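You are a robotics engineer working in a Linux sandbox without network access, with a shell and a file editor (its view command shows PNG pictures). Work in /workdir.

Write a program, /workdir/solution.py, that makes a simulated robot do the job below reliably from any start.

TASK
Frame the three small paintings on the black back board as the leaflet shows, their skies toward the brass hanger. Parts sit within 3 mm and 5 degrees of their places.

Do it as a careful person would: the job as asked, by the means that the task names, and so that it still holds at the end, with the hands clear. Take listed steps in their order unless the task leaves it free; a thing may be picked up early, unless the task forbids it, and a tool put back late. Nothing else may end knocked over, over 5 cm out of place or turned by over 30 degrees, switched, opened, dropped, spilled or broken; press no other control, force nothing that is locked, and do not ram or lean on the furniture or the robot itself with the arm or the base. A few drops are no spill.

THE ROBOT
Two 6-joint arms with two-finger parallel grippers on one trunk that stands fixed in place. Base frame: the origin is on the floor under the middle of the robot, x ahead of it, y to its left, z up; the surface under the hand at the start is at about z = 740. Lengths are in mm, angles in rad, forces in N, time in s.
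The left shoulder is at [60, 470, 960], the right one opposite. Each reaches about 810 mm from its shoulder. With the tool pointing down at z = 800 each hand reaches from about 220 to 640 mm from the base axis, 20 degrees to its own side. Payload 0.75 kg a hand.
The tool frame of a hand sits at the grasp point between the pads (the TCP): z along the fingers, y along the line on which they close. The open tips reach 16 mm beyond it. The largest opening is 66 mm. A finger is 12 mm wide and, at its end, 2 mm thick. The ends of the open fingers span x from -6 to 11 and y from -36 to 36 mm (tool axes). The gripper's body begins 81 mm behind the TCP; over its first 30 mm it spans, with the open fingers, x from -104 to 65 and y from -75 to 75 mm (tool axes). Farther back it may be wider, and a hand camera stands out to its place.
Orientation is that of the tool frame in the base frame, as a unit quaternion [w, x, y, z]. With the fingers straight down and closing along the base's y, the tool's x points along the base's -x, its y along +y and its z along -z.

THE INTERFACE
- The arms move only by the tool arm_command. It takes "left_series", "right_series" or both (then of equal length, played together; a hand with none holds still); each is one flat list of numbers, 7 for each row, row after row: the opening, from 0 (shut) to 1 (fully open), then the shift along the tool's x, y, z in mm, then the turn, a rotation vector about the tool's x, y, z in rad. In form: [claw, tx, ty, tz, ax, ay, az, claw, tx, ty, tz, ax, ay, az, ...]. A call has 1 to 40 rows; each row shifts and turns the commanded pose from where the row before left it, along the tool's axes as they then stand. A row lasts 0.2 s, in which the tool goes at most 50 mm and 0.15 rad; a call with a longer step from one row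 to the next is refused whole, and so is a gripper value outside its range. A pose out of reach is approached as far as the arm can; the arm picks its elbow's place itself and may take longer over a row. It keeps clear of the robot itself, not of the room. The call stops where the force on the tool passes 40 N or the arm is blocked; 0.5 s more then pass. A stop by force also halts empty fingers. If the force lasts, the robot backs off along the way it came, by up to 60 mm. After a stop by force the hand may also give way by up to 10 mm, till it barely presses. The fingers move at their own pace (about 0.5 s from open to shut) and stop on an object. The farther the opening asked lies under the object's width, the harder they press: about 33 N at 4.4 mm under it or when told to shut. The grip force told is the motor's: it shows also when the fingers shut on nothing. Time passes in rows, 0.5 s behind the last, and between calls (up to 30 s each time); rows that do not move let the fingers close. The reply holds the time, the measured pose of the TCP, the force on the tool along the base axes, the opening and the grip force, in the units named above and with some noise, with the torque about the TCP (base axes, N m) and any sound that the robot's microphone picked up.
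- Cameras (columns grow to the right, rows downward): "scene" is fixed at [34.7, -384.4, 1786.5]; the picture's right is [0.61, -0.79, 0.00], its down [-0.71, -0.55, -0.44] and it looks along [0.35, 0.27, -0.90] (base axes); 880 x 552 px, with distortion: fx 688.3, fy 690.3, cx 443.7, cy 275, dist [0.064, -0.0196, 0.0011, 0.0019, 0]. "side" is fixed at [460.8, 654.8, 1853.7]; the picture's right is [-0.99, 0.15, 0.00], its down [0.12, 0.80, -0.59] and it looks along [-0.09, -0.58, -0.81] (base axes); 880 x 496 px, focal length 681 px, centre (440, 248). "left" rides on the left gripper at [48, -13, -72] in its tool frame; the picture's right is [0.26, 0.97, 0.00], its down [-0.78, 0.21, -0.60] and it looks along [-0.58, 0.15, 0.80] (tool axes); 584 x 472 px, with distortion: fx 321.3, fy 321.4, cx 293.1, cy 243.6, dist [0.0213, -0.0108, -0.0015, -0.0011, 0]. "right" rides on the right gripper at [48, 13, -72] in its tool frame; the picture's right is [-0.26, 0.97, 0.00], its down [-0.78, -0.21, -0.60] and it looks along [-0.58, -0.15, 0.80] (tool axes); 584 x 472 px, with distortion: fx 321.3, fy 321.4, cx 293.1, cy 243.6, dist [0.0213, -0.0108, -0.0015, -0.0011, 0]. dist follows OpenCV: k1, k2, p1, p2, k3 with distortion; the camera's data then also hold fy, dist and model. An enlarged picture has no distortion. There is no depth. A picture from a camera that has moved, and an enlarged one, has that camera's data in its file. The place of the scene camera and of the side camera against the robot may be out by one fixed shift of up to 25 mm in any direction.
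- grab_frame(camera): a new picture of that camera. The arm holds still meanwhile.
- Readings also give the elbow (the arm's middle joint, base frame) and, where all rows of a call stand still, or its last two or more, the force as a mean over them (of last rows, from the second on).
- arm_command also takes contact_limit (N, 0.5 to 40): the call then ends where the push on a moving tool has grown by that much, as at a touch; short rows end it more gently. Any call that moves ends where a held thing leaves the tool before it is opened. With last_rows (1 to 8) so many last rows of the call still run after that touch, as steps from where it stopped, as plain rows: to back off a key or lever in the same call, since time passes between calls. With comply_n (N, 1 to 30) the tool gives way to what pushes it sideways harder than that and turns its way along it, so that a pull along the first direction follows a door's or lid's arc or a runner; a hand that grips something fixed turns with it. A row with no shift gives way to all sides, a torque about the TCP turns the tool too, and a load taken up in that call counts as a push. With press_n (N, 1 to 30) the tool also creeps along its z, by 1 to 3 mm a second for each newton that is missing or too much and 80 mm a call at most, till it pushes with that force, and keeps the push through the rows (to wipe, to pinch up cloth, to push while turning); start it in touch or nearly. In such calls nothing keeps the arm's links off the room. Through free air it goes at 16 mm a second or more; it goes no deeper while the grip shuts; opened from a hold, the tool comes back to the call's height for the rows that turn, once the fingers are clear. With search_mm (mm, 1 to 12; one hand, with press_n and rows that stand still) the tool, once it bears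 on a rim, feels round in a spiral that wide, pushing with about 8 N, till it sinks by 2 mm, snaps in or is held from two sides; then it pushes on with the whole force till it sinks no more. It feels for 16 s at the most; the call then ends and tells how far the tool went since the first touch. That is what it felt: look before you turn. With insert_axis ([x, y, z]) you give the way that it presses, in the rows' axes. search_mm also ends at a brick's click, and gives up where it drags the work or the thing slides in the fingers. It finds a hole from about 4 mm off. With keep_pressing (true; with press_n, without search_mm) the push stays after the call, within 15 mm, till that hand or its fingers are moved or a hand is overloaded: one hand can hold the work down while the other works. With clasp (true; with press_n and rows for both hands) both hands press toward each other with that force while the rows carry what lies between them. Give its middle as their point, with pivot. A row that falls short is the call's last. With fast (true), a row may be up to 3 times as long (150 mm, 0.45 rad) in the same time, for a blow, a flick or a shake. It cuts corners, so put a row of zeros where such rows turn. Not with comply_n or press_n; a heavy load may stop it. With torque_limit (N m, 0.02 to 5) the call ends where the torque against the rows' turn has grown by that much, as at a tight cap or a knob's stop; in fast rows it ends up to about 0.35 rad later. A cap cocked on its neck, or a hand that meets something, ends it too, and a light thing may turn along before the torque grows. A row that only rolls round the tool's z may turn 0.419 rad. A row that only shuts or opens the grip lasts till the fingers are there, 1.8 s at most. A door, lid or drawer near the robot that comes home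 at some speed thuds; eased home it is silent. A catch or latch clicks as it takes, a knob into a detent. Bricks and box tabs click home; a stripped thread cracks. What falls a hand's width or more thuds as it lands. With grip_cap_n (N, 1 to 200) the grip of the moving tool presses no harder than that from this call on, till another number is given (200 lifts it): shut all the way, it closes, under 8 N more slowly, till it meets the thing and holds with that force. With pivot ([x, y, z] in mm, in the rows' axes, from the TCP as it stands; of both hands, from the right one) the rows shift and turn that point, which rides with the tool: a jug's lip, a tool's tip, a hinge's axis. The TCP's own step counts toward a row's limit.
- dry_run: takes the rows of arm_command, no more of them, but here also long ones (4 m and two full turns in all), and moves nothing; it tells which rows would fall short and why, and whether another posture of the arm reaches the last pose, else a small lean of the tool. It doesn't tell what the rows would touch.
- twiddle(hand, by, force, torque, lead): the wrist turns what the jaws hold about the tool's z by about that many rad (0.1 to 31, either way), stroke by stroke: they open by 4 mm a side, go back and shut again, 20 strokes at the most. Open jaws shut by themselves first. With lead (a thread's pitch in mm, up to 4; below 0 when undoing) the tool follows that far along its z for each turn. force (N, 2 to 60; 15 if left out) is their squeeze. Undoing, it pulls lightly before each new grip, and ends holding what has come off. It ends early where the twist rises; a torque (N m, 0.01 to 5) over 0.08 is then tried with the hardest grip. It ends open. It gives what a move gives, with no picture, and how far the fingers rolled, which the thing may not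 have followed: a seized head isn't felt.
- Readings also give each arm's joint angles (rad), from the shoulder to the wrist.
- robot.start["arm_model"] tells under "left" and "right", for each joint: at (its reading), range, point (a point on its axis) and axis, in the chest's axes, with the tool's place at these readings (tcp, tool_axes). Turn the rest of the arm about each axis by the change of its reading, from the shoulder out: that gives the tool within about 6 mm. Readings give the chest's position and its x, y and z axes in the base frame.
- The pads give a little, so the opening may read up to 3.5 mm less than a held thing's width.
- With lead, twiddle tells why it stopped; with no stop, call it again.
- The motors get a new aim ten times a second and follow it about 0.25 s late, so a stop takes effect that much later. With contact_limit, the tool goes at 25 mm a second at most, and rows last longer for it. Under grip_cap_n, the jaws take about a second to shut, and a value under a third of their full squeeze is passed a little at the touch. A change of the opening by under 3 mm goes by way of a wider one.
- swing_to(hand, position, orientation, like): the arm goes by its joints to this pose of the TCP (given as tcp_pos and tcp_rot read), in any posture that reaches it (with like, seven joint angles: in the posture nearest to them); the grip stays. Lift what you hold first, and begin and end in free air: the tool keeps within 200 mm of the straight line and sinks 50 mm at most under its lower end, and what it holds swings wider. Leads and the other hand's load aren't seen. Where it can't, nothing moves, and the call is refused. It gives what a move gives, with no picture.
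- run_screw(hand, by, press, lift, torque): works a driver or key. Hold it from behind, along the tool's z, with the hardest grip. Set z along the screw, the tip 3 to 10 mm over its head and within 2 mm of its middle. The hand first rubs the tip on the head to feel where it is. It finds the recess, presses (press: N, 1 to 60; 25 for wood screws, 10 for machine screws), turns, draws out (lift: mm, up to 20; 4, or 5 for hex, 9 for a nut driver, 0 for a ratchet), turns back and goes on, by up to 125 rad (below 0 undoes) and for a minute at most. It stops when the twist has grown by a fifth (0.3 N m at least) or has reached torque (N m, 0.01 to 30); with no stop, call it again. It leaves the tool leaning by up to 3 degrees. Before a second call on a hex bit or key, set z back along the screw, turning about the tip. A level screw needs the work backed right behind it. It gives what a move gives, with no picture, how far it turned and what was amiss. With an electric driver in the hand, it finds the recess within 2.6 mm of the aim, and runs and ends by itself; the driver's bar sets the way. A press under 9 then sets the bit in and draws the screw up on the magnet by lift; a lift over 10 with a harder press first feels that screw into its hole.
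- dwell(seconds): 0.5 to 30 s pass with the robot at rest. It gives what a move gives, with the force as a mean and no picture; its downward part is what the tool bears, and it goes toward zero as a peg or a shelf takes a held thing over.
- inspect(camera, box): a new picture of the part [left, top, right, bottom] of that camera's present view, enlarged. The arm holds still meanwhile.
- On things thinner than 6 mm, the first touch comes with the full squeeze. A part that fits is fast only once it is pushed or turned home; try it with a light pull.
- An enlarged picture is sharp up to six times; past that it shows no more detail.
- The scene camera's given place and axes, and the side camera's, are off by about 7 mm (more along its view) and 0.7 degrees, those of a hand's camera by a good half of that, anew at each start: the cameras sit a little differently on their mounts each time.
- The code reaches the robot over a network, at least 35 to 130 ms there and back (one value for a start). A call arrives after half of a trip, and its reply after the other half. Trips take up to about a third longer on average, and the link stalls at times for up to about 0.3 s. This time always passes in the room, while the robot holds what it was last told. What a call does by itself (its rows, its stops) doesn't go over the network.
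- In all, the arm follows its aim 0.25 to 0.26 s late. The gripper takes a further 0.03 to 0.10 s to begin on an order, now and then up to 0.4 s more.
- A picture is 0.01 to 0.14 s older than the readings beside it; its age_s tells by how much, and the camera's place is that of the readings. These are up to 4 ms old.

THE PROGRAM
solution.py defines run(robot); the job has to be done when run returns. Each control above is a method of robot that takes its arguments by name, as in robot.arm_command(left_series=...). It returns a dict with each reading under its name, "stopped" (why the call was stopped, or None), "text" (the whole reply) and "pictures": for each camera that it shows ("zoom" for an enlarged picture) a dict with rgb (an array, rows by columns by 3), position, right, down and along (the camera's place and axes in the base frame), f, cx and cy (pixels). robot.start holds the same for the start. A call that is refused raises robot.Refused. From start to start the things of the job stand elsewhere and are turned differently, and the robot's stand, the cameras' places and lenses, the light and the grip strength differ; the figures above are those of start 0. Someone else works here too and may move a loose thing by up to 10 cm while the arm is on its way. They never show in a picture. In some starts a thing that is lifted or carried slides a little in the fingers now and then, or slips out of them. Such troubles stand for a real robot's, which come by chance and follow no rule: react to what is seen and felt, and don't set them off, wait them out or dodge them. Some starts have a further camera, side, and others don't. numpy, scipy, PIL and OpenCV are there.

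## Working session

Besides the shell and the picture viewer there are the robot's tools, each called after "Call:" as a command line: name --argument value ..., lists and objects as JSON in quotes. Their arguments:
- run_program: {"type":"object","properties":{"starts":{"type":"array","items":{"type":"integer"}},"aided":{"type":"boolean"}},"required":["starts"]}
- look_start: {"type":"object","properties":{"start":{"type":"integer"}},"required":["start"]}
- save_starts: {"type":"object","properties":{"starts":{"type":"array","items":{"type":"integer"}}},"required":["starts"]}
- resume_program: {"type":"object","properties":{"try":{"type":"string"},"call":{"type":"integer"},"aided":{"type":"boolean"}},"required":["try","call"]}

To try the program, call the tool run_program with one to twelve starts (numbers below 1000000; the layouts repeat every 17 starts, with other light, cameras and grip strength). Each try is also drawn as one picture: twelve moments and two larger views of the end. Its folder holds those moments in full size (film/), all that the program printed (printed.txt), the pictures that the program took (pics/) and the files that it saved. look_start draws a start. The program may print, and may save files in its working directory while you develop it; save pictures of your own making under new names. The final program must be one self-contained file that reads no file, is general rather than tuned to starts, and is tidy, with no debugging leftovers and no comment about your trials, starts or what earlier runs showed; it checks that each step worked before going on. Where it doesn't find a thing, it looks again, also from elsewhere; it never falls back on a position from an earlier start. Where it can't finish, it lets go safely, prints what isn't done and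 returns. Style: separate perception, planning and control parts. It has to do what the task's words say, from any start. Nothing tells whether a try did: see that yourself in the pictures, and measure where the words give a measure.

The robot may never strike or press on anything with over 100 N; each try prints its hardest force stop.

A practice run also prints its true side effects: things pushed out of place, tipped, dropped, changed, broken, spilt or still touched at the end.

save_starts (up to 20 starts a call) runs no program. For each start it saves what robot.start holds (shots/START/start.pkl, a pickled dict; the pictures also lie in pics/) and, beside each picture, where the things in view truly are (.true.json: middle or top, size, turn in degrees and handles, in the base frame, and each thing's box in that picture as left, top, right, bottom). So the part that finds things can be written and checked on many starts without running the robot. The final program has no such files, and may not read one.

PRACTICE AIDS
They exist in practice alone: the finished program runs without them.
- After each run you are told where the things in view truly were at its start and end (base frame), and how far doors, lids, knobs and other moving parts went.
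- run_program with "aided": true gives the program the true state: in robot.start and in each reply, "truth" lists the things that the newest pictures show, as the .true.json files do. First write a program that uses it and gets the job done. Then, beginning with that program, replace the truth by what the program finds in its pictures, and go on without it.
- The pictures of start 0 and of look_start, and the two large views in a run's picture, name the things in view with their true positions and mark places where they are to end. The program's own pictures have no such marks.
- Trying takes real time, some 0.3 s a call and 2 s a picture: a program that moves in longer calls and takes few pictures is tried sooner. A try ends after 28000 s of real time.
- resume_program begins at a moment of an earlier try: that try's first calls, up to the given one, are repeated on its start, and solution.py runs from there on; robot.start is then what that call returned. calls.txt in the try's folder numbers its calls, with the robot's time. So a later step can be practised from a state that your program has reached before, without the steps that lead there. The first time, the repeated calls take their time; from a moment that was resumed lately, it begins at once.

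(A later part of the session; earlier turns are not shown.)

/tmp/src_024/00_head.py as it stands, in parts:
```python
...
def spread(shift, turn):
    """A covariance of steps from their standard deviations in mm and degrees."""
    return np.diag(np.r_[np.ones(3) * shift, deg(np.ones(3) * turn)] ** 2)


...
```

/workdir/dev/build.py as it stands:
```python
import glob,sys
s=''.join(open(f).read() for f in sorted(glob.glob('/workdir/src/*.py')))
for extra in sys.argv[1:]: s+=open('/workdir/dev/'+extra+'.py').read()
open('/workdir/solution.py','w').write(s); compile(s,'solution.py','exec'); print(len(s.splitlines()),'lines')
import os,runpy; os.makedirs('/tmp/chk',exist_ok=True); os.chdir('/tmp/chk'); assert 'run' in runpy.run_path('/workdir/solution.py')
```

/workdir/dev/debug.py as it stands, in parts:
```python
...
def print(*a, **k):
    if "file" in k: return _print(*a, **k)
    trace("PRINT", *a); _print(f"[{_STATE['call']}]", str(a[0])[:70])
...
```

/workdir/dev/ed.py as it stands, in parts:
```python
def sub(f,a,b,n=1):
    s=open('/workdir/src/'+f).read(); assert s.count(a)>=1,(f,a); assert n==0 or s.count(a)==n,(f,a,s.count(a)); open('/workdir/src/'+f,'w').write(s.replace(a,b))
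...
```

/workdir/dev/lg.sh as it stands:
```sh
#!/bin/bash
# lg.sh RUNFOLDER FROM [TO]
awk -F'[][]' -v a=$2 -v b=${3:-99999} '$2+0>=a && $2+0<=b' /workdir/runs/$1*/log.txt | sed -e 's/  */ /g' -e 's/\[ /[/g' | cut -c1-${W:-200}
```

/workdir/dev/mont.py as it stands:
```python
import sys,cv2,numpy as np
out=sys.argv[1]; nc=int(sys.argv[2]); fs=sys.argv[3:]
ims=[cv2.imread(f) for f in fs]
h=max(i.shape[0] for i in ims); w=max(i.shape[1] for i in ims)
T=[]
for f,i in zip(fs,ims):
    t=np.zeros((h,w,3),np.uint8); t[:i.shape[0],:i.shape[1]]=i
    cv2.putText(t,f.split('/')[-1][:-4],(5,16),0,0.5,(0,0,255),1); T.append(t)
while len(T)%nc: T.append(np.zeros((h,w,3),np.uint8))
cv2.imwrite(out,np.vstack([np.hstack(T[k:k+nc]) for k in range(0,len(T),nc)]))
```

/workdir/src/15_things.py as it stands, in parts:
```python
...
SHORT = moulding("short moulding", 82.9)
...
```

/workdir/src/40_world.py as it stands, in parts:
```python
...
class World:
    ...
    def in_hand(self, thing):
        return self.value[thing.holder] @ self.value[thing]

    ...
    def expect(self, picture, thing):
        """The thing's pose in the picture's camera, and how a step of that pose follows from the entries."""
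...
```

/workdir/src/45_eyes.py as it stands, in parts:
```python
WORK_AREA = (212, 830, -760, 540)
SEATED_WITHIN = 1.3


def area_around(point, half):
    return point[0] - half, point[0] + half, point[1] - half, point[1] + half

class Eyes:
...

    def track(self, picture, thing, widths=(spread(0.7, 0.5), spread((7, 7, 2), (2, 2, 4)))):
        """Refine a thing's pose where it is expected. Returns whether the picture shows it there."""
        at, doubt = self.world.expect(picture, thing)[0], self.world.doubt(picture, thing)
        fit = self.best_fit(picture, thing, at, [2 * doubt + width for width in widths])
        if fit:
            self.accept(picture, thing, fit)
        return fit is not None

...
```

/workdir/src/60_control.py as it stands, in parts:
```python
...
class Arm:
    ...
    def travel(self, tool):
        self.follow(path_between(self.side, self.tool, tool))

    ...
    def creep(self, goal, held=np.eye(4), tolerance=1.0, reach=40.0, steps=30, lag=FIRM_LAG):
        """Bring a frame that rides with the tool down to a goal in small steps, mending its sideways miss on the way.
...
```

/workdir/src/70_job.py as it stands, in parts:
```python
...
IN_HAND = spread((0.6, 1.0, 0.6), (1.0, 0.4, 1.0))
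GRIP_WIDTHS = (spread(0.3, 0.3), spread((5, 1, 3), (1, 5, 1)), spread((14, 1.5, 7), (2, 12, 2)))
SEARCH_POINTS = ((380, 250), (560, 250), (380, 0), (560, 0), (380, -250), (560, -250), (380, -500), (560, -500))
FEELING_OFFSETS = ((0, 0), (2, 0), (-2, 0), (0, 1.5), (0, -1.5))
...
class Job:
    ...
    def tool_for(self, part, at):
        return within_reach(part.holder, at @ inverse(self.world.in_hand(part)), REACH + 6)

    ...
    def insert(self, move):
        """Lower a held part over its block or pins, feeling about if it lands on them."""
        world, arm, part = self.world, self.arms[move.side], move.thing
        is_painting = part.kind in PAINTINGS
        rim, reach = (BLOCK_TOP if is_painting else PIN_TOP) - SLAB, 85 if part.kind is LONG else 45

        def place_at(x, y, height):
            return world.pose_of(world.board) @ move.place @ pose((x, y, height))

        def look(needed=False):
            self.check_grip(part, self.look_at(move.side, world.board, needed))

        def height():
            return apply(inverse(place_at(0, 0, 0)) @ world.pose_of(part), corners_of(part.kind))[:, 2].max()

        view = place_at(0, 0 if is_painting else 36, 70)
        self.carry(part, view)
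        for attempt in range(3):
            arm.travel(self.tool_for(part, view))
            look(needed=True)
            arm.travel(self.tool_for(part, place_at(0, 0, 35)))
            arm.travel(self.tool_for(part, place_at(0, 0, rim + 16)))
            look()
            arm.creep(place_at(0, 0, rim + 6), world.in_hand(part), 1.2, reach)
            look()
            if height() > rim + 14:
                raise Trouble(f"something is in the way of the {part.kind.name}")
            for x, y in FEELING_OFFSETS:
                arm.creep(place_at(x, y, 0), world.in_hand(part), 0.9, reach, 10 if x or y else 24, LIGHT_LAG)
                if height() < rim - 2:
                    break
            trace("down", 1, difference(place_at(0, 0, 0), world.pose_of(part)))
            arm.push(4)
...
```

```bash
cd /workdir && python3 dev/mont.py /tmp/m.png 2 runs/028_start45/fit_433.jpg runs/028_start45/fit_436.jpg runs/028_start45/fit_445.jpg runs/028_start49/fit_033.jpg; W=200 dev/lg.sh 028_start45 446 500 | grep -v "mv " | cut -c1-150 | head -60
```

```text
[448] fit right long * sup 1.00 wk 1.00 n 155 lk 0.84 v 0.60 d [-0.27 0.1 0.21 0.05 0.02 0.05]
[448] surprise 1 sd [0.49 0.1 0.17 0.22 0.11 0.04] err [3.7 6.6 2.7 -0.3 -0.3 -0.4]
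[459] creep True 10 z 739.0 -0.3,-4.1,14.9/4 1.4,-3.5,11.4/6 1.7,-3.3,8.3/6 1.8,-1.6,5.3/2 1.3,-0.1,2.7/0 0.6,-0.1,1.8/2 0.5,-0.2,1.8/2 0.0,-0.4,1.7/2
[468] fit scene back sup 0.99 wk 0.99 n 435 lk 0.92 v 1.00 d [4.18 3.16 6.58 2.59 -3.36 -0.65]
[468] surprise 150 sd [0.85 0.75 3.43 0.24 0.23 0.11] err [0.6 -4.4 -1.8 -0.3 -0.6 -1. ]
[468] fit scene fores sup 0.99 wk 0.98 n 79 lk 0.85 v 1.00 d [-0.43 0.1 -0.37 -0.16 -0.24 0.11]
[468] SEAT scene forest painting True shift 0.6
[468] fit scene lake sup 1.00 wk 1.00 n 78 lk 0.90 v 1.00 d [0.38 -0.41 -0.6 -0.26 -0.36 0.03]
[468] SEAT scene lake painting True shift 0.3
[468] fit scene field sup 0.96 wk 0.89 n 68 lk 0.93 v 1.00 d [0.33 -0.33 0. -0.51 -0.48 0.04]
[468] SEAT scene field painting True shift 0.3
[468] fit scene long sup 1.00 wk 1.00 n 89 lk 0.87 v 1.00 d [-0.18 0.04 0.03 0.02 -0.07 -0.11]
[468] SEAT scene long moulding True shift 0.3
[469] fit scene long sup 1.00 wk 1.00 n 170 lk 0.89 v 1.00 d [-3.19 0.08 1.54 -0.2 0.24 0.26]
[469] surprise 6 sd [0.51 0.56 0.15 0.05 0.05 0.11] err [0.8 6.8 0. -0. -0. -0.1]
[470] fit scene short sup 1.00 wk 1.00 n 133 lk 0.78 v 1.00 d [0.38 -0.02 1.1 0.12 -0.03 -0.02]
[470] surprise 1 sd [0.41 0.43 0.14 0.05 0.05 0.08] err [2.6 4.4 0.2 -0. -0. -1.1]
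[471] fit scene short sup 0.99 wk 0.99 n 178 lk 0.81 v 1.00 d [-0.4 0.13 1.05 0.17 0.08 0. ]
[471] surprise 1 sd [0.46 0.45 0.14 0.05 0.05 0.08] err [-2.6 -4.9 0. 0. 0. -0.3]
[471] MOVE long moulding right lean 0 off -3 cost 3.0 place
[473] fit right long sup 0.82 wk 0.83 n 47 lk 0.69 v 0.68 d [-0.29 -0.03 0.31 -0.04 0.09 0.06]
[473] surprise 0 sd [0.47 0.54 0.15 0.05 0.05 0.1 ] err [0.9 6.8 0. -0. -0. -0.1]
[475] fit right long sup 0.72 wk 0.72 n 32 lk 0.77 v 0.66 d [0.11 -0.3 0.25 -0.01 0. -0.01]
[475] surprise 0 sd [0.46 0.53 0.15 0.05 0.05 0.1 ] err [0.8 6.8 0. -0. -0. -0.1]
[485] creep True 9 z 761.0 0.4,0.1,22.1/3 0.3,0.4,20.2/3 -0.0,0.1,18.4/3 -0.2,0.3,16.4/3 -0.8,0.4,12.8/3 -1.7,0.2,8.7/3 -1.5,0.0,5.5/2 -0.2,-0.4,3.0/2
[487] fit right long * sup 0.97 wk 0.97 n 86 lk 0.75 v 0.59 d [-0.04 0.99 0.73 1.4 -0.07 0.27]
[487] surprise 2 sd [0.57 0.17 0.44 0.51 0.24 0.12] err [0.7 7.6 0.5 1.3 0.1 0. ]
[491] fit right back sup 0.96 wk 0.95 n 187 lk 0.93 v 0.26 d [-0.88 -0.93 2.83 -0.44 0.45 0.01]
[491] surprise 4 sd [0.44 0.44 0.7 0.16 0.15 0.1 ] err [-0.3 -4.8 0.5 -0.6 -0.3 -1. ]
[491] fit right long * sup 0.99 wk 0.99 n 81 lk 0.78 v 0.59 d [0.31 -0.42 -1.14 -0.35 0.14 -0.2 ]
[491] surprise 15 sd [0.55 0.14 0.34 0.42 0.19 0.09] err [-0.4 5.9 4.3 0.3 0.9 -0.2]
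[494] fit right back sup 0.90 wk 0.89 n 112 lk 0.85 v 0.16 d [0.22 -0.39 -0.89 0.42 0.39 0.15]
[494] surprise 8 sd [0.43 0.43 0.53 0.14 0.13 0.1 ] err [-0.2 -4.8 0.3 -0.5 -0.1 -0.9]
[494] fit right long * sup 0.97 wk 0.97 n 82 lk 0.75 v 0.58 d [0.28 -0.09 -0.63 0.19 0.12 -0.1 ]
[494] surprise 6 sd [0.53 0.11 0.3 0.34 0.17 0.07] err [-0.5 5.1 3.4 0.7 0.9 -0. ]
[499] creep True 5 z 767.0 -1.7,-1.3,9.7/-2 0.1,0.5,5.4/-1 -0.1,0.2,4.9/-1 -0.4,-0.5,3.4/-1 -0.2,-0.6,1.4/-1 -0.1,-0.4,-0.4/-1
[500] fit right back sup 0.88 wk 0.82 n 131 lk 0.82 v 0.14 d [-0.16 -0.17 0.42 0.12 0.22 0.02]
[500] surprise 3 sd [0.43 0.43 0.5 0.14 0.12 0.09] err [-0.3 -4.8 0.5 -0.4 -0.1 -0.9]
[500] fit right long * sup 0.97 wk 0.97 n 103 lk 0.80 v 0.58 d [0.23 -0.01 -0.85 -0.18 0.26 -0.06]
[500] surprise 5 sd [0.52 0.09 0.24 0.25 0.14 0.06] err [-0.5 5.6 4. 0.6 1.2 -0.9]
```

View /tmp/m.png

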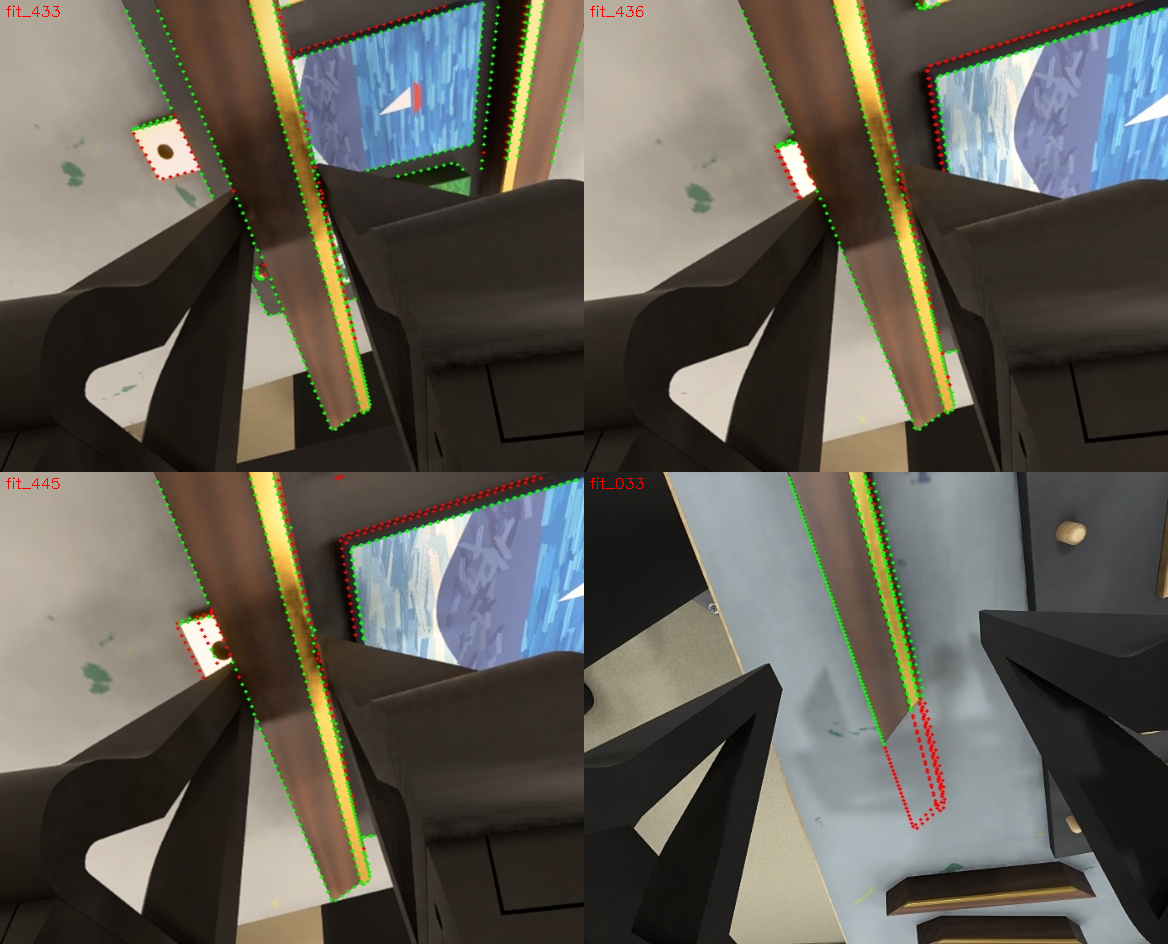

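```bash
cd /workdir && cat src/30_edges.py
```

```text
# ======================================================================================================
# Perception: pictures and the fitting of shapes to their edges
# ======================================================================================================

class Picture:
    """A picture with its camera. Pixel coordinates are those of the camera without its distortion."""

    def __init__(self, name, data):
        self.name, self.raw = name, np.asarray(data["rgb"])
        self.balance(np.ones(3))
        self.height, self.width = self.raw.shape[:2]
        self.focal = np.array([data["f"], data.get("fy", data["f"])], float)
        self.centre = np.array([data["cx"], data["cy"]], float)
        self.distortion = np.array(data.get("dist", np.zeros(5)), float)
        axes = Rotation.from_matrix(np.array([data["right"], data["down"], data["along"]], float).T)
        self.told = pose(data["position"], axes.as_matrix())

    def balance(self, gains):
        self.rgb, self.white = self.raw.astype(np.float32) * np.float32(gains), 240 * gains

    def project(self, points):
        return points[..., :2] / np.maximum(points[..., 2:], 1e-3) * self.focal + self.centre

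    def rays(self, pixels):
        return np.c_[(pixels - self.centre) / self.focal, np.ones(len(pixels))]

    def distort(self, pixels):
        k1, k2, p1, p2, k3 = self.distortion
        x, y = np.moveaxis(np.clip((pixels - self.centre) / self.focal, -1.6, 1.6), -1, 0)
        r2 = x * x + y * y
        radial = 1 + r2 * (k1 + r2 * (k2 + r2 * k3))
        bent = np.stack([x * radial + 2 * p1 * x * y + p2 * (r2 + 2 * x * x),
                         y * radial + p1 * (r2 + 2 * y * y) + 2 * p2 * x * y], -1)
        return bent * self.focal + self.centre

    def contains(self, pixels, margin=0.0):
        x, y = np.moveaxis(self.distort(pixels), -1, 0)
        return (x > margin) & (x < self.width - margin) & (y > margin) & (y < self.height - margin)

    def sample(self, pixels):
        """Colours at an array of pixels with two or more leading axes."""
        grid = (self.distort(pixels) - 0.5).astype(np.float32).reshape(pixels.shape[0], -1, 2)
        colours = cv2.remap(self.rgb, grid, None, cv2.INTER_LINEAR, borderMode=cv2.BORDER_REPLICATE)
        return colours.reshape(pixels.shape[:-1] + (3,))


class Body:
    """Solids at a pose in a camera's frame. A cover is a body that only hides others."""

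    def __init__(self, solids, at, cover=False):
        self.solids, self.at, self.cover = solids, at, cover


def cast_rays(bodies, rays):
    """For each ray from the camera: depth, body, solid, face and expected colour of what it meets first."""
    depth = np.full(len(rays), np.inf)
    owner = np.full((len(rays), 3), -1)
    colour = np.tile(np.array(TABLE_COLOUR, float), (len(rays), 1))
    for b, body in enumerate(bodies):
        origin, local = inverse(body.at)[:3, 3], rays @ body.at[:3, :3]
        for s, solid in enumerate(body.solids):
            distance, face = solid.cast(origin, local)
            nearer = np.flatnonzero(distance < depth)
            if len(nearer):
                depth[nearer] = distance[nearer]
                owner[nearer] = np.c_[np.full((len(nearer), 2), (b, s)), face[nearer]]
                colour[nearer] = solid.colour_at(face[nearer], origin + local[nearer] * distance[nearer, None])
    return depth, owner, colour


def edge_points(picture, body, spacing):
    """Points along the body's edges that face the camera: place, direction, length in px, solid and faces."""
    eye = inverse(body.at)[:3, 3]
    found = []
    for s, solid in enumerate(body.solids):
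        facing = solid.normals @ eye > solid.offsets
        chosen = facing[solid.edge_faces].any(1)
        for edge, faces in zip(solid.edges[chosen], solid.edge_faces[chosen]):
            ends = apply(body.at, edge)
            if ends[:, 2].max() < 20:
                continue
            span = np.array([0.0, 1.0])
            if ends[:, 2].min() < 20:
                span[ends[:, 2].argmin()] = (20 - ends[0, 2]) / (ends[1, 2] - ends[0, 2])
                ends = ends[0] + span[:, None] * (ends[1] - ends[0])
            chord = np.diff(picture.project(ends), axis=0)[0]
            length = np.hypot(*chord)
            if length < 1.5:
                continue
            count = int(np.ceil(length / spacing))
            along = (np.arange(count) + 0.5) / count
            along = along * ends[0, 2] / (along * ends[0, 2] + (1 - along) * ends[1, 2])
            points = edge[0] + (span[0] + along * (span[1] - span[0]))[:, None] * (edge[1] - edge[0])
            found.append(np.c_[points, np.tile([*chord / length, length / count, s, *faces], (count, 1))])
    table = np.concatenate(found) if found else np.zeros((0, 9))
    return table[picture.contains(picture.project(apply(body.at, table[:, :3])), 4)]


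def colour_metric(colours, grey=0.5):
    """Colour differences with their grey part weakened, since shadows change that part most."""
    return colours - (1 - grey) * colours.mean(-1, keepdims=True)


class EdgeSamples:
    """The visible edge points of some bodies, and how well the picture shows each one at an offset across it.

    An edge may look as in plain light, as in a glare, burnt out to white, or, by a shadow, agree in its hue alone.
    """

    STEP = 0.5

    def __init__(self, picture, bodies, wanted, reach, spacing=8.0):
        tables = [edge_points(picture, bodies[b], spacing) for b in wanted]
        table = np.concatenate(tables)
        body = np.repeat(wanted, [len(t) for t in tables])
        points = np.concatenate([apply(bodies[b].at, t[:, :3]) for b, t in zip(wanted, tables)])
        pixels, normal = picture.project(points), table[:, [4, 3]] * (1, -1)
        probes = pixels[:, None] + normal[:, None] * np.array([-2.5, -0.4, 0.4, 2.5])[:, None]
        depth, owner, colour = cast_rays(bodies, picture.rays(probes.reshape(-1, 2)))
        depth, owner, colour = depth.reshape(-1, 4), owner.reshape(-1, 4, 3), colour.reshape(-1, 4, 3)
        same_body = owner[..., 0] == body[:, None]
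        own = same_body & (owner[..., 1] == table[:, 6:7]) & (owner[..., 2:] == table[:, None, 7:9]).any(-1)
        hidden = ~same_body & (depth < points[:, 2:] - 3)
        expected = colour_metric(colour[:, 2] - colour[:, 1])
        wide = colour_metric(colour[:, 3] - colour[:, 0])
        contrast = np.linalg.norm(expected, axis=1)
        keep = own[:, 1:3].any(1) & ~hidden.any(1) & (contrast > 14)
        keep &= (expected * wide).sum(1) > 0.3 * contrast ** 2
        blurred = np.linalg.norm(wide - expected, axis=1)[keep] / contrast[keep]
        self.body, self.local, self.points = body[keep], table[keep, :3], points[keep]
        self.pixels, self.normal, self.solid = pixels[keep], normal[keep], table[keep, 6].astype(int)
        self.faces = table[keep, 7:9].astype(int)
        self.weight = table[keep, 5] / spacing / (1 + (3 * blurred) ** 2)
        self.clarity = np.clip((colour[keep, 1:3].mean(2).max(1) - 60) / 40, 0.1, 1)
        self.offsets = np.arange(-reach, reach + 0.01, self.STEP)
        self.match = self.exact = np.zeros((keep.sum(), len(self.offsets)))
        if keep.any():
            self.clarity[(picture.sample(probes[keep]) > picture.white).all((1, 2))] = 0.1
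            shiny = np.where(owner[..., :1] >= 0, np.minimum(1.5 * colour + 10, 255), colour)
            plain, glaring, burnt = (colours[keep, 2] - colours[keep, 1]
                                     for colours in (colour, shiny, np.minimum(1.8 * colour + 50, 255)))
            change, white = self._change(picture, table[keep, 3:5] * table[keep, 5:6])
            for look, grey, worth in ((plain, 0.5, 1), (glaring, 0.5, 0.8), (plain, 0, 0.7)):
                self._compare(colour_metric(change, grey), colour_metric(look, grey), worth)
            self._compare(colour_metric(change * white), colour_metric(burnt), 0.8)

    def _change(self, picture, chord):
        """How the picture's colour changes at each offset across each point, and whether it is white near there."""
        across = self.pixels[:, None] + self.normal[:, None] * self.offsets[:, None]
        colours = picture.sample(across[:, :, None] + chord[:, None, None] * np.linspace(-0.4, 0.4, 5)[:, None]).mean(2)
        change = gaussian_filter1d(colours, 0.9 / self.STEP, axis=1, order=1, mode="nearest")
        white = maximum_filter1d((colours > 0.9 * picture.white).all(-1, keepdims=True), 13, axis=1)
        return 4.0 / self.STEP * change * picture.contains(across, 1.5)[..., None], white

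    def _compare(self, change, expected, worth):
        """Note the offsets at which the change peaks in the expected way, unless a better match is close by."""
        contrast = np.maximum(np.linalg.norm(expected, axis=1, keepdims=True), 14 if worth == 1 else 30)
        slope = (change * (expected / contrast)[:, None]).sum(-1)
        likeness = np.clip(slope / (np.linalg.norm(change, axis=-1) + 1e-6), 0, 1) ** 3
        strength = np.clip(slope - 4, 0, None) / (0.5 * contrast)
        padded = np.pad(slope, ((0, 0), (1, 1)), "edge")
        before, after = padded[:, :-2], padded[:, 2:]
        match = worth * ((slope > before) & (slope > after)) * likeness * np.tanh(strength)
        fine = np.clip(0.5 * (before - after) / np.minimum(before - 2 * slope + after, -1e-6), -0.5, 0.5)
        better = match > maximum_filter1d(self.match, 5, axis=1)
        self.match = np.where(better, match, self.match)
        self.exact = np.where(better, self.offsets + self.STEP * fine, self.exact)

    def peaks(self, count=4):
        """Offsets and qualities of the best few edges that the picture shows across each point."""
        index = np.argsort(-self.match, axis=1)[:, :count]
        return np.take_along_axis(self.exact, index, 1), np.take_along_axis(self.match, index, 1)

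    def sensitivity(self, picture, frame):
        """How far each point moves across its edge, in px, per unit step of the given frame."""
        scale = self.normal * picture.focal / self.points[:, 2:]
        push = np.c_[scale, -(scale * self.points[:, :2]).sum(1) / self.points[:, 2]] @ frame[:3, :3]
        return np.c_[push, np.cross(apply(inverse(frame), self.points), push)]


class Fit:
    """A fitted pose in the camera's frame, how far it can be trusted, and how well the edges agree with it.

    The pull is how hard the edges still draw the pose against the prior of the fit.
    The support is the share of all edges that agree; the weakest is the lowest such share among the edges
    that fix the pose along its x or its y. A missing edge in the dark or in a glare counts for little.
    """

    def __init__(self, at, trust=np.zeros((6, 6)), pull=np.zeros(6), samples=None, jacobian=None):
        self.at, self.trust, self.pull, self.samples = at, trust, pull, samples
        self.support, self.weakest, self.count = 0.0, 0.0, 0.0
        if samples is None:
            return
        weight = samples.weight * np.where(samples.agrees, 1, samples.clarity)
        self.count = float(weight @ samples.agrees)
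        self.support = self.count / weight.sum()
        weights = weight[:, None] * (jacobian[:, :2] ** 2 > 0.2 * (jacobian[:, :2] ** 2).sum(1, keepdims=True))
        self.weakest = ((samples.agrees @ weights + 1) / (weights.sum(0) + 1)).min()
        floor = spread(0.12, 0.08)
        floor[:3, :3] += np.outer(*[0.003 * inverse(at)[:3, 3]] * 2)
        self.weaken(floor)

    def weaken(self, covariance):
        """Allow for a further error of the fit."""
        share = np.linalg.inv(np.eye(6) + self.trust @ covariance)
        self.trust, self.pull = share @ self.trust, share @ self.pull

    def apparent_shift(self, other):
        """How far, in mm across the line of sight, the fitted edges lie from where another pose would have them."""
        here, there = apply(self.at, self.samples.local), apply(other, self.samples.local)
        shift = (here[:, :2] - there[:, :2] * here[:, 2:] / there[:, 2:]) * here[:, 2:] / np.linalg.norm(here, axis=1)[:, None]
        return np.percentile(np.abs((shift * self.samples.normal).sum(1)), 96)


def search_step(samples, jacobian, mean, covariance, reach):
    """The likeliest step by sampling: rounds of candidates, each drawn around the best of the round before."""
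    generator = np.random.default_rng(0)
    rows = np.arange(len(jacobian))
    root, prior = np.linalg.cholesky(covariance), np.linalg.inv(covariance)
    elite, scale = mean[None], 1.0
    for width in np.geomspace(max(reach / 5, 1.5), 1.0, 5):
        score = gaussian_filter1d(maximum_filter1d(samples.match, int(2 * width) | 1, axis=1), 2 * width, axis=1)
        score = np.pad(score * samples.weight[:, None], ((0, 0), (1, 1)))
        noise = generator.standard_normal((1500, len(mean))) @ root.T
        steps = np.r_[elite, elite[generator.integers(len(elite), size=len(noise))] + scale * noise]
        index = np.clip(np.rint((steps @ jacobian.T + reach) / samples.STEP).astype(int) + 1, 0, score.shape[1] - 1)
        total = score[rows, index].sum(1) - 0.25 * (((steps - mean) @ prior) * (steps - mean)).sum(1)
        elite, scale = steps[np.argsort(-total)[:25]], scale * 0.5
    return elite[0]


def refine_step(samples, jacobian, mean, covariance, step, widths):
    """Robust least squares from a starting step, with soft choices between the edges near each point."""
    offsets, quality = samples.peaks()
    prior = np.linalg.inv(covariance)
    for width in np.repeat(widths, 3):
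        miss = offsets - (jacobian @ step)[:, None]
        share = quality * np.exp(-0.5 * (miss / width) ** 2)
        share /= share.sum(1, keepdims=True) + 0.08
        weight = samples.weight / max(width, 1.2) ** 2
        information = (jacobian * (weight * share.sum(1))[:, None]).T @ jacobian
        pull = jacobian.T @ (weight * (share * miss).sum(1)) + prior @ (mean - step)
        step = step + np.linalg.solve(information + prior, pull)
    miss = offsets - (jacobian @ step)[:, None]
    samples.agrees = ((np.abs(miss) < 1.5) & (quality > 0.2)).any(1)
    samples.found = offsets[np.arange(len(miss)), (quality * np.exp(-0.5 * miss ** 2)).argmax(1)]
    return step, information, prior @ (step - mean)


def fit_bodies(picture, bodies, wanted, frame, covariance, spacing=8.0):
    """Move the wanted bodies, as one with the given frame, onto their edges in the picture.

    The covariance is that of a step of the frame before the picture is known. The bodies stay where they fit.
    """
    carried = [inverse(frame) @ bodies[b].at for b in wanted]
    current, reach = frame, 8.0
    for stage in range(4):
        samples = EdgeSamples(picture, bodies, wanted, reach, spacing)
        if len(samples.points) < 6:
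            return Fit(frame)
        jacobian, mean = samples.sensitivity(picture, current), difference(current, frame)
        if stage == 0:
            reach = float(np.clip(np.ceil(2.5 * np.sqrt(np.percentile(
                ((jacobian @ covariance) * jacobian).sum(1), 75))) + 3, 6, 60))
            samples = EdgeSamples(picture, bodies, wanted, reach, spacing)
        start = search_step(samples, jacobian, mean, covariance, reach) if stage == 0 else np.zeros(6)
        step, trust, pull = refine_step(samples, jacobian, mean, covariance, start,
                                        ((2.5, 1.5), (2.5, 1.5, 1.0), (1.5, 1.0), (1.0, 0.7))[stage])
        current, reach = nudged(current, step), 8.0 if stage == 0 else 5.0
        for b, relative in zip(wanted, carried):
            bodies[b].at = current @ relative
    return Fit(current, trust, pull, samples, jacobian)
```

```bash
cd /workdir && cat dev/ed.py && python3 - <<'EOF'
import sys; sys.path.insert(0,'dev')
from ed import sub
sub('src/45_eyes.py','''    def track(self, picture, thing, widths=(spread(0.7, 0.5), spread((7, 7, 2), (2, 2, 4)))):
        """Refine a thing's pose where it is expected. Returns whether the picture shows it there."""
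        at, doubt = self.world.expect(picture, thing)[0], self.world.doubt(picture, thing)
''','''    def track(self, picture, thing, widths=None):
        """Refine a thing's pose where it is expected. Returns whether the picture shows it there."""
        at, doubt = self.world.expect(picture, thing)[0], self.world.doubt(picture, thing)
        widths = widths or (BOARD_WIDTHS if thing is self.world.board else PART_WIDTHS)
''')
sub('src/45_eyes.py','''SEATED_WITHIN = 1.3
''','''SEATED_WITHIN = 1.3
BOARD_WIDTHS = (spread(0.7, 0.5), spread((7, 7, 0.7), (0.5, 0.5, 4)))
PART_WIDTHS = (spread(0.7, 0.5), spread((7, 7, 2), (2, 2, 4)))
GRIP_WIDTHS = (spread(0.3, 0.3), spread((5, 1, 3), (1, 5, 1)), spread((14, 1.5, 7), (2, 12, 2)))
''')
sub('src/70_job.py','''GRIP_WIDTHS = (spread(0.3, 0.3), spread((5, 1, 3), (1, 5, 1)), spread((14, 1.5, 7), (2, 12, 2)))
''','')
sub('src/70_job.py','''        """Lower a held part over its block or pins, feeling about if it lands on them."""
''','''        """Lower a held part over its block or pins, feeling about if it lands on them.

        A short moulding comes down a little outside its place, till its ends are between the long ones' mitres.
        """
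''')
sub('src/70_job.py','''        view = place_at(0, 0 if is_painting else 36, 70)
''','''        view, outside = place_at(0, 0 if is_painting else 36, 70), -4 if part.kind is SHORT else 0
''')
sub('src/70_job.py','''            arm.travel(self.tool_for(part, place_at(0, 0, 35)))
            arm.travel(self.tool_for(part, place_at(0, 0, rim + 16)))
            look()
            arm.creep(place_at(0, 0, rim + 6), world.in_hand(part), 1.2, reach)
''','''            arm.travel(self.tool_for(part, place_at(0, outside, 35)))
            arm.travel(self.tool_for(part, place_at(0, outside, rim + 16)))
            look()
            arm.creep(place_at(0, outside, rim + 6), world.in_hand(part), 1.2, reach)
''')
EOF
cat > dev/judge.py <<'EOF'
"""judge.py < text : checks the 'truly, at the end' lines pasted on stdin."""
import re, sys, numpy as np
for line in sys.stdin:
    if "at the end" not in line: continue
    T = [(n.strip(), np.array(eval(p)), float(a)) for n, p, a in re.findall(r"[:;] ([a-z ]+) middle (\[[^]]*\]), turned (-?[\d.]+)", line)]
    _, b, ya = T[0]; c, s = np.cos(np.radians(ya)), np.sin(np.radians(ya)); R = np.array([[c, -s], [s, c]]); o = b[:2] - R @ (0, 13)
    print("; ".join(f"{n.split()[0]} {(R.T @ (p[:2] - o)).round().astype(int)} z{p[2]:.0f} {(a - ya + 180) % 360 - 180:.0f}" for n, p, a in T[1:8]))
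EOF
python3 dev/build.py debug
```

```text
def sub(f,a,b,n=1):
    s=open('/workdir/src/'+f).read(); assert s.count(a)>=1,(f,a); assert n==0 or s.count(a)==n,(f,a,s.count(a)); open('/workdir/src/'+f,'w').write(s.replace(a,b))
def between(f,a,b,new):
    s=open('/workdir/src/'+f).read(); i=s.index(a); j=s.index(b,i) if b else len(s); open('/workdir/src/'+f,'w').write(s[:i]+new+s[j:])
2157 linesTraceback (most recent call last):
  File "<stdin>", line 3, in <module>
  File "/workdir/dev/ed.py", line 2, in sub
    s=open('/workdir/src/'+f).read(); assert s.count(a)>=1,(f,a); assert n==0 or s.count(a)==n,(f,a,s.count(a)); open('/workdir/src/'+f,'w').write(s.replace(a,b))
      ~~~~^^^^^^^^^^^^^^^^^^^
FileNotFoundError: [Errno 2] No such file or directory: '/workdir/src/src/45_eyes.py'
```

Call:
run_program --starts '[59,60,63,70,66,67]' --aided true

```text
start 59: the program ran to its end; ended at 842 s after 559 calls; force stops 0; side effects: none; picture: runs/029_start59/film.png
truly, at the start (base frame, mm): back board middle [528.0, -69.0, 750.0], turned -85.0 degrees; forest painting middle [426.0, 172.0, 749.0], turned -151.0 degrees; lake painting middle [454.0, 291.0, 749.0], turned 89.0 degrees; field painting middle [580.0, 265.0, 749.0], turned 152.0 degrees; long frame moulding middle [319.0, -101.0, 751.0], turned -83.0 degrees; long frame moulding middle [428.0, -437.0, 751.0], turned -176.0 degrees; short frame moulding middle [470.0, -295.0, 751.0], turned 4.0 degrees; short frame moulding middle [536.0, -378.0, 751.0], turned 4.0 degrees
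truly, at the end (base frame, mm): back board middle [414.0, -66.0, 750.0], turned -179.0 degrees; forest painting middle [483.0, -53.0, 760.0], turned -179.0 degrees; lake painting middle [414.0, -53.0, 760.0], turned -179.0 degrees; field painting middle [344.0, -54.0, 760.0], turned -179.0 degrees; long frame moulding middle [415.0, -126.0, 762.0], turned 1.0 degrees; long frame moulding middle [412.0, 19.0, 762.0], turned -179.0 degrees; short frame moulding middle [536.0, -52.0, 762.0], turned 91.0 degrees; short frame moulding middle [292.0, -55.0, 762.0], turned -89.0 degrees; grooved ledge middle [385.0, -765.0, 748.0], turned -88.0 degrees; square collar middle [475.0, -700.0, 753.0], turned -97.0 degrees; square collar middle [475.0, -765.0, 753.0], turned -83.0 degrees
[154] Setback: the left arm was stopped: stopped in row 4 (left hand): the h
[455] Setback: something is in the way of the short moulding.
[466] Setback: something lies where the short moulding was to be laid.
[559] The triptych is framed.

start 60: the program ran to its end; ended at 814 s after 572 calls; force stops 0; side effects: none; picture: runs/029_start60/film.png
truly, at the start (base frame, mm): back board middle [492.0, -102.0, 750.0], turned -97.0 degrees; forest painting middle [402.0, 180.0, 749.0], turned -25.0 degrees; lake painting middle [373.0, 304.0, 749.0], turned -122.0 degrees; field painting middle [550.0, 193.0, 749.0], turned -72.0 degrees; long frame moulding middle [261.0, -55.0, 751.0], turned -87.0 degrees; long frame moulding middle [318.0, -484.0, 751.0], turned 126.0 degrees; short frame moulding middle [508.0, -276.0, 751.0], turned 3.0 degrees; short frame moulding middle [344.0, -191.0, 751.0], turned -87.0 degrees
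truly, at the end (base frame, mm): back board middle [487.0, -105.0, 750.0], turned -97.0 degrees; forest painting middle [482.0, -35.0, 760.0], turned -97.0 degrees; lake painting middle [474.0, -104.0, 760.0], turned -97.0 degrees; field painting middle [466.0, -173.0, 760.0], turned -97.0 degrees; long frame moulding middle [547.0, -113.0, 762.0], turned 83.0 degrees; long frame moulding middle [402.0, -95.0, 762.0], turned -97.0 degrees; short frame moulding middle [489.0, 17.0, 762.0], turned 173.0 degrees; short frame moulding middle [459.0, -225.0, 762.0], turned -7.0 degrees; grooved ledge middle [335.0, -765.0, 748.0], turned -88.0 degrees; square collar middle [425.0, -700.0, 753.0], turned -97.0 degrees; square collar middle [425.0, -765.0, 753.0], turned -83.0 degrees; easel post middle [525.0, -725.0, 851.0], turned -90.0 degrees; easel post middle [525.0, -795.0, 851.0], turned -90.0 degrees
[572] The triptych is framed.

start 63: the program ran to its end; ended at 830 s after 516 calls; force stops 0; side effects: none; picture: runs/029_start63/film.png
truly, at the start (base frame, mm): back board middle [466.0, 15.0, 750.0], turned 5.0 degrees; forest painting middle [608.0, 204.0, 749.0], turned 105.0 degrees; lake painting middle [407.0, 195.0, 749.0], turned 77.0 degrees; field painting middle [519.0, 321.0, 749.0], turned -151.0 degrees; long frame moulding middle [277.0, -11.0, 751.0], turned -89.0 degrees; long frame moulding middle [489.0, -388.0, 751.0], turned -10.0 degrees; short frame moulding middle [317.0, -274.0, 751.0], turned 89.0 degrees; short frame moulding middle [446.0, -177.0, 751.0], turned 27.0 degrees
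truly, at the end (base frame, mm): back board middle [362.0, -10.0, 750.0], turned 0.0 degrees; forest painting middle [293.0, -22.0, 760.0], turned 0.0 degrees; lake painting middle [363.0, -23.0, 760.0], turned 0.0 degrees; field painting middle [432.0, -22.0, 760.0], turned 0.0 degrees; long frame moulding middle [362.0, 51.0, 762.0], turned 180.0 degrees; long frame moulding middle [363.0, -95.0, 762.0], turned 0.0 degrees; short frame moulding middle [241.0, -22.0, 762.0], turned -90.0 degrees; short frame moulding middle [484.0, -23.0, 762.0], turned 90.0 degrees; grooved ledge middle [335.0, -715.0, 748.0], turned -88.0 degrees; square collar middle [425.0, -650.0, 753.0], turned -97.0 degrees; square collar middle [425.0, -715.0, 753.0], turned -83.0 degrees; easel post middle [525.0, -675.0, 851.0], turned -90.0 degrees; easel post middle [525.0, -745.0, 851.0], turned -90.0 degrees
[371] Setback: something is in the way of the short moulding.
[516] The triptych is framed.

start 70: the program ran to its end; ended at 891 s after 582 calls; force stops 0; side effects: none; picture: runs/029_start70/film.png
truly, at the start (base frame, mm): back board middle [448.0, -130.0, 750.0], turned -90.0 degrees; forest painting middle [434.0, 77.0, 749.0], turned -90.0 degrees; lake painting middle [282.0, 50.0, 749.0], turned -44.0 degrees; field painting middle [356.0, 188.0, 749.0], turned 23.0 degrees; long frame moulding middle [260.0, -175.0, 751.0], turned -100.0 degrees; long frame moulding middle [403.0, -514.0, 751.0], turned -167.0 degrees; short frame moulding middle [589.0, -121.0, 751.0], turned 101.0 degrees; short frame moulding middle [501.0, -426.0, 751.0], turned -5.0 degrees; leaflet middle [754.0, -213.0, 873.0], turned -95.0 degrees
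truly, at the end (base frame, mm): back board middle [444.0, -133.0, 750.0], turned -90.0 degrees; forest painting middle [431.0, -63.0, 760.0], turned -90.0 degrees; lake painting middle [431.0, -133.0, 760.0], turned -90.0 degrees; field painting middle [432.0, -203.0, 760.0], turned -90.0 degrees; long frame moulding middle [504.0, -133.0, 762.0], turned 90.0 degrees; long frame moulding middle [358.0, -133.0, 762.0], turned -90.0 degrees; short frame moulding middle [431.0, -11.0, 762.0], turned 180.0 degrees; short frame moulding middle [431.0, -255.0, 762.0], turned 0.0 degrees; grooved ledge middle [335.0, -815.0, 748.0], turned -88.0 degrees; square collar middle [425.0, -750.0, 753.0], turned -97.0 degrees; square collar middle [425.0, -815.0, 753.0], turned -83.0 degrees; easel post middle [525.0, -775.0, 851.0], turned -90.0 degrees; easel post middle [525.0, -845.0, 851.0], turned -90.0 degrees
[46] Setback: the right arm was stopped: stopped in row 5 (right hand): the
[415] Setback: something is in the way of the short moulding.
[582] The triptych is framed.

start 66: the program ran to its end; ended at 714 s after 473 calls; force stops 0; side effects: none; picture: runs/029_start66/film.png
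truly, at the start (base frame, mm): back board middle [492.0, -38.0, 750.0], turned -75.0 degrees; forest painting middle [539.0, 206.0, 749.0], turned 69.0 degrees; lake painting middle [347.0, 246.0, 749.0], turned -77.0 degrees; field painting middle [498.0, 361.0, 749.0], turned -89.0 degrees; long frame moulding middle [313.0, 1.0, 751.0], turned -80.0 degrees; long frame moulding middle [579.0, -454.0, 751.0], turned -112.0 degrees; short frame moulding middle [385.0, -231.0, 751.0], turned 6.0 degrees; short frame moulding middle [413.0, -320.0, 751.0], turned -6.0 degrees
truly, at the end (base frame, mm): back board middle [405.0, -55.0, 750.0], turned -88.0 degrees; forest painting middle [389.0, 14.0, 760.0], turned -88.0 degrees; lake painting middle [392.0, -55.0, 760.0], turned -88.0 degrees; field painting middle [395.0, -125.0, 760.0], turned -88.0 degrees; long frame moulding middle [319.0, -58.0, 762.0], turned -87.0 degrees; long frame moulding middle [465.0, -52.0, 762.0], turned 92.0 degrees; short frame moulding middle [387.0, 66.0, 762.0], turned -178.0 degrees; short frame moulding middle [397.0, -177.0, 762.0], turned 2.0 degrees; grooved ledge middle [385.0, -715.0, 748.0], turned -88.0 degrees; square collar middle [475.0, -650.0, 753.0], turned -97.0 degrees; square collar middle [475.0, -715.0, 753.0], turned -83.0 degrees
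[473] The triptych is framed.

start 67: the program ran to its end; ended at 918 s after 624 calls; force stops 0; side effects: none; picture: runs/029_start67/film.png
truly, at the start (base frame, mm): back board middle [475.0, -87.0, 750.0], turned -75.0 degrees; forest painting middle [336.0, 161.0, 749.0], turned -104.0 degrees; lake painting middle [344.0, 271.0, 749.0], turned -161.0 degrees; field painting middle [505.0, 286.0, 749.0], turned -47.0 degrees; long frame moulding middle [246.0, -67.0, 751.0], turned 89.0 degrees; long frame moulding middle [405.0, -496.0, 751.0], turned 67.0 degrees; short frame moulding middle [466.0, -297.0, 751.0], turned 3.0 degrees; short frame moulding middle [440.0, -342.0, 751.0], turned 0.0 degrees; leaflet middle [764.0, -31.0, 873.0], turned -88.0 degrees
truly, at the end (base frame, mm): back board middle [443.0, -9.0, 750.0], turned -119.0 degrees; forest painting middle [466.0, 59.0, 760.0], turned -119.0 degrees; lake painting middle [432.0, -2.0, 760.0], turned -119.0 degrees; field painting middle [398.0, -64.0, 760.0], turned -119.0 degrees; long frame moulding middle [496.0, -38.0, 762.0], turned 61.0 degrees; long frame moulding middle [368.0, 33.0, 762.0], turned -119.0 degrees; short frame moulding middle [374.0, -110.0, 762.0], turned -29.0 degrees; short frame moulding middle [490.0, 105.0, 762.0], turned 151.0 degrees; grooved ledge middle [335.0, -765.0, 748.0], turned -88.0 degrees; square collar middle [425.0, -700.0, 753.0], turned -97.0 degrees; square collar middle [425.0, -765.0, 753.0], turned -83.0 degrees; easel post middle [525.0, -725.0, 851.0], turned -90.0 degrees; easel post middle [525.0, -795.0, 851.0], turned -90.0 degrees
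[309] Setback: the right arm was stopped: stopped in row 2 (right hand): the
[518] Setback: the short moulding does not sit at its place.
[624] The triptych is framed.
```

```bash
cd /workdir && grep -c BOARD_WIDTHS src/45_eyes.py; grep -c outside src/70_job.py; python3 - <<'EOF'
import sys; sys.path.insert(0,'dev')
from ed import sub
sub('45_eyes.py','''    def track(self, picture, thing, widths=(spread(0.7, 0.5), spread((7, 7, 2), (2, 2, 4)))):
        """Refine a thing's pose where it is expected. Returns whether the picture shows it there."""
        at, doubt = self.world.expect(picture, thing)[0], self.world.doubt(picture, thing)
''','''    def track(self, picture, thing, widths=None):
        """Refine a thing's pose where it is expected. Returns whether the picture shows it there."""
        at, doubt = self.world.expect(picture, thing)[0], self.world.doubt(picture, thing)
        widths = widths or (BOARD_WIDTHS if thing is self.world.board else PART_WIDTHS)
''')
sub('45_eyes.py','''SEATED_WITHIN = 1.3
''','''SEATED_WITHIN = 1.3
BOARD_WIDTHS = (spread(0.7, 0.5), spread((7, 7, 0.7), (0.5, 0.5, 4)))
PART_WIDTHS = (spread(0.7, 0.5), spread((7, 7, 2), (2, 2, 4)))
GRIP_WIDTHS = (spread(0.3, 0.3), spread((5, 1, 3), (1, 5, 1)), spread((14, 1.5, 7), (2, 12, 2)))
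''')
sub('70_job.py','''GRIP_WIDTHS = (spread(0.3, 0.3), spread((5, 1, 3), (1, 5, 1)), spread((14, 1.5, 7), (2, 12, 2)))
''','')
sub('70_job.py','''        """Lower a held part over its block or pins, feeling about if it lands on them."""
''','''        """Lower a held part over its block or pins, feeling about if it lands on them.

        A short moulding comes down a little outside its place, till its ends are between the long ones' mitres.
        """
''')
sub('70_job.py','''        view = place_at(0, 0 if is_painting else 36, 70)
''','''        view, outside = place_at(0, 0 if is_painting else 36, 70), -4 if part.kind is SHORT else 0
''')
sub('70_job.py','''            arm.travel(self.tool_for(part, place_at(0, 0, 35)))
            arm.travel(self.tool_for(part, place_at(0, 0, rim + 16)))
            look()
            arm.creep(place_at(0, 0, rim + 6), world.in_hand(part), 1.2, reach)
''','''            arm.travel(self.tool_for(part, place_at(0, outside, 35)))
            arm.travel(self.tool_for(part, place_at(0, outside, rim + 16)))
            look()
            arm.creep(place_at(0, outside, rim + 6), world.in_hand(part), 1.2, reach)
''')
print("edited")
EOF
python3 dev/build.py debug; grep -c "outside" solution.py
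```

```text
0
0
edited
2163 lines
7
```

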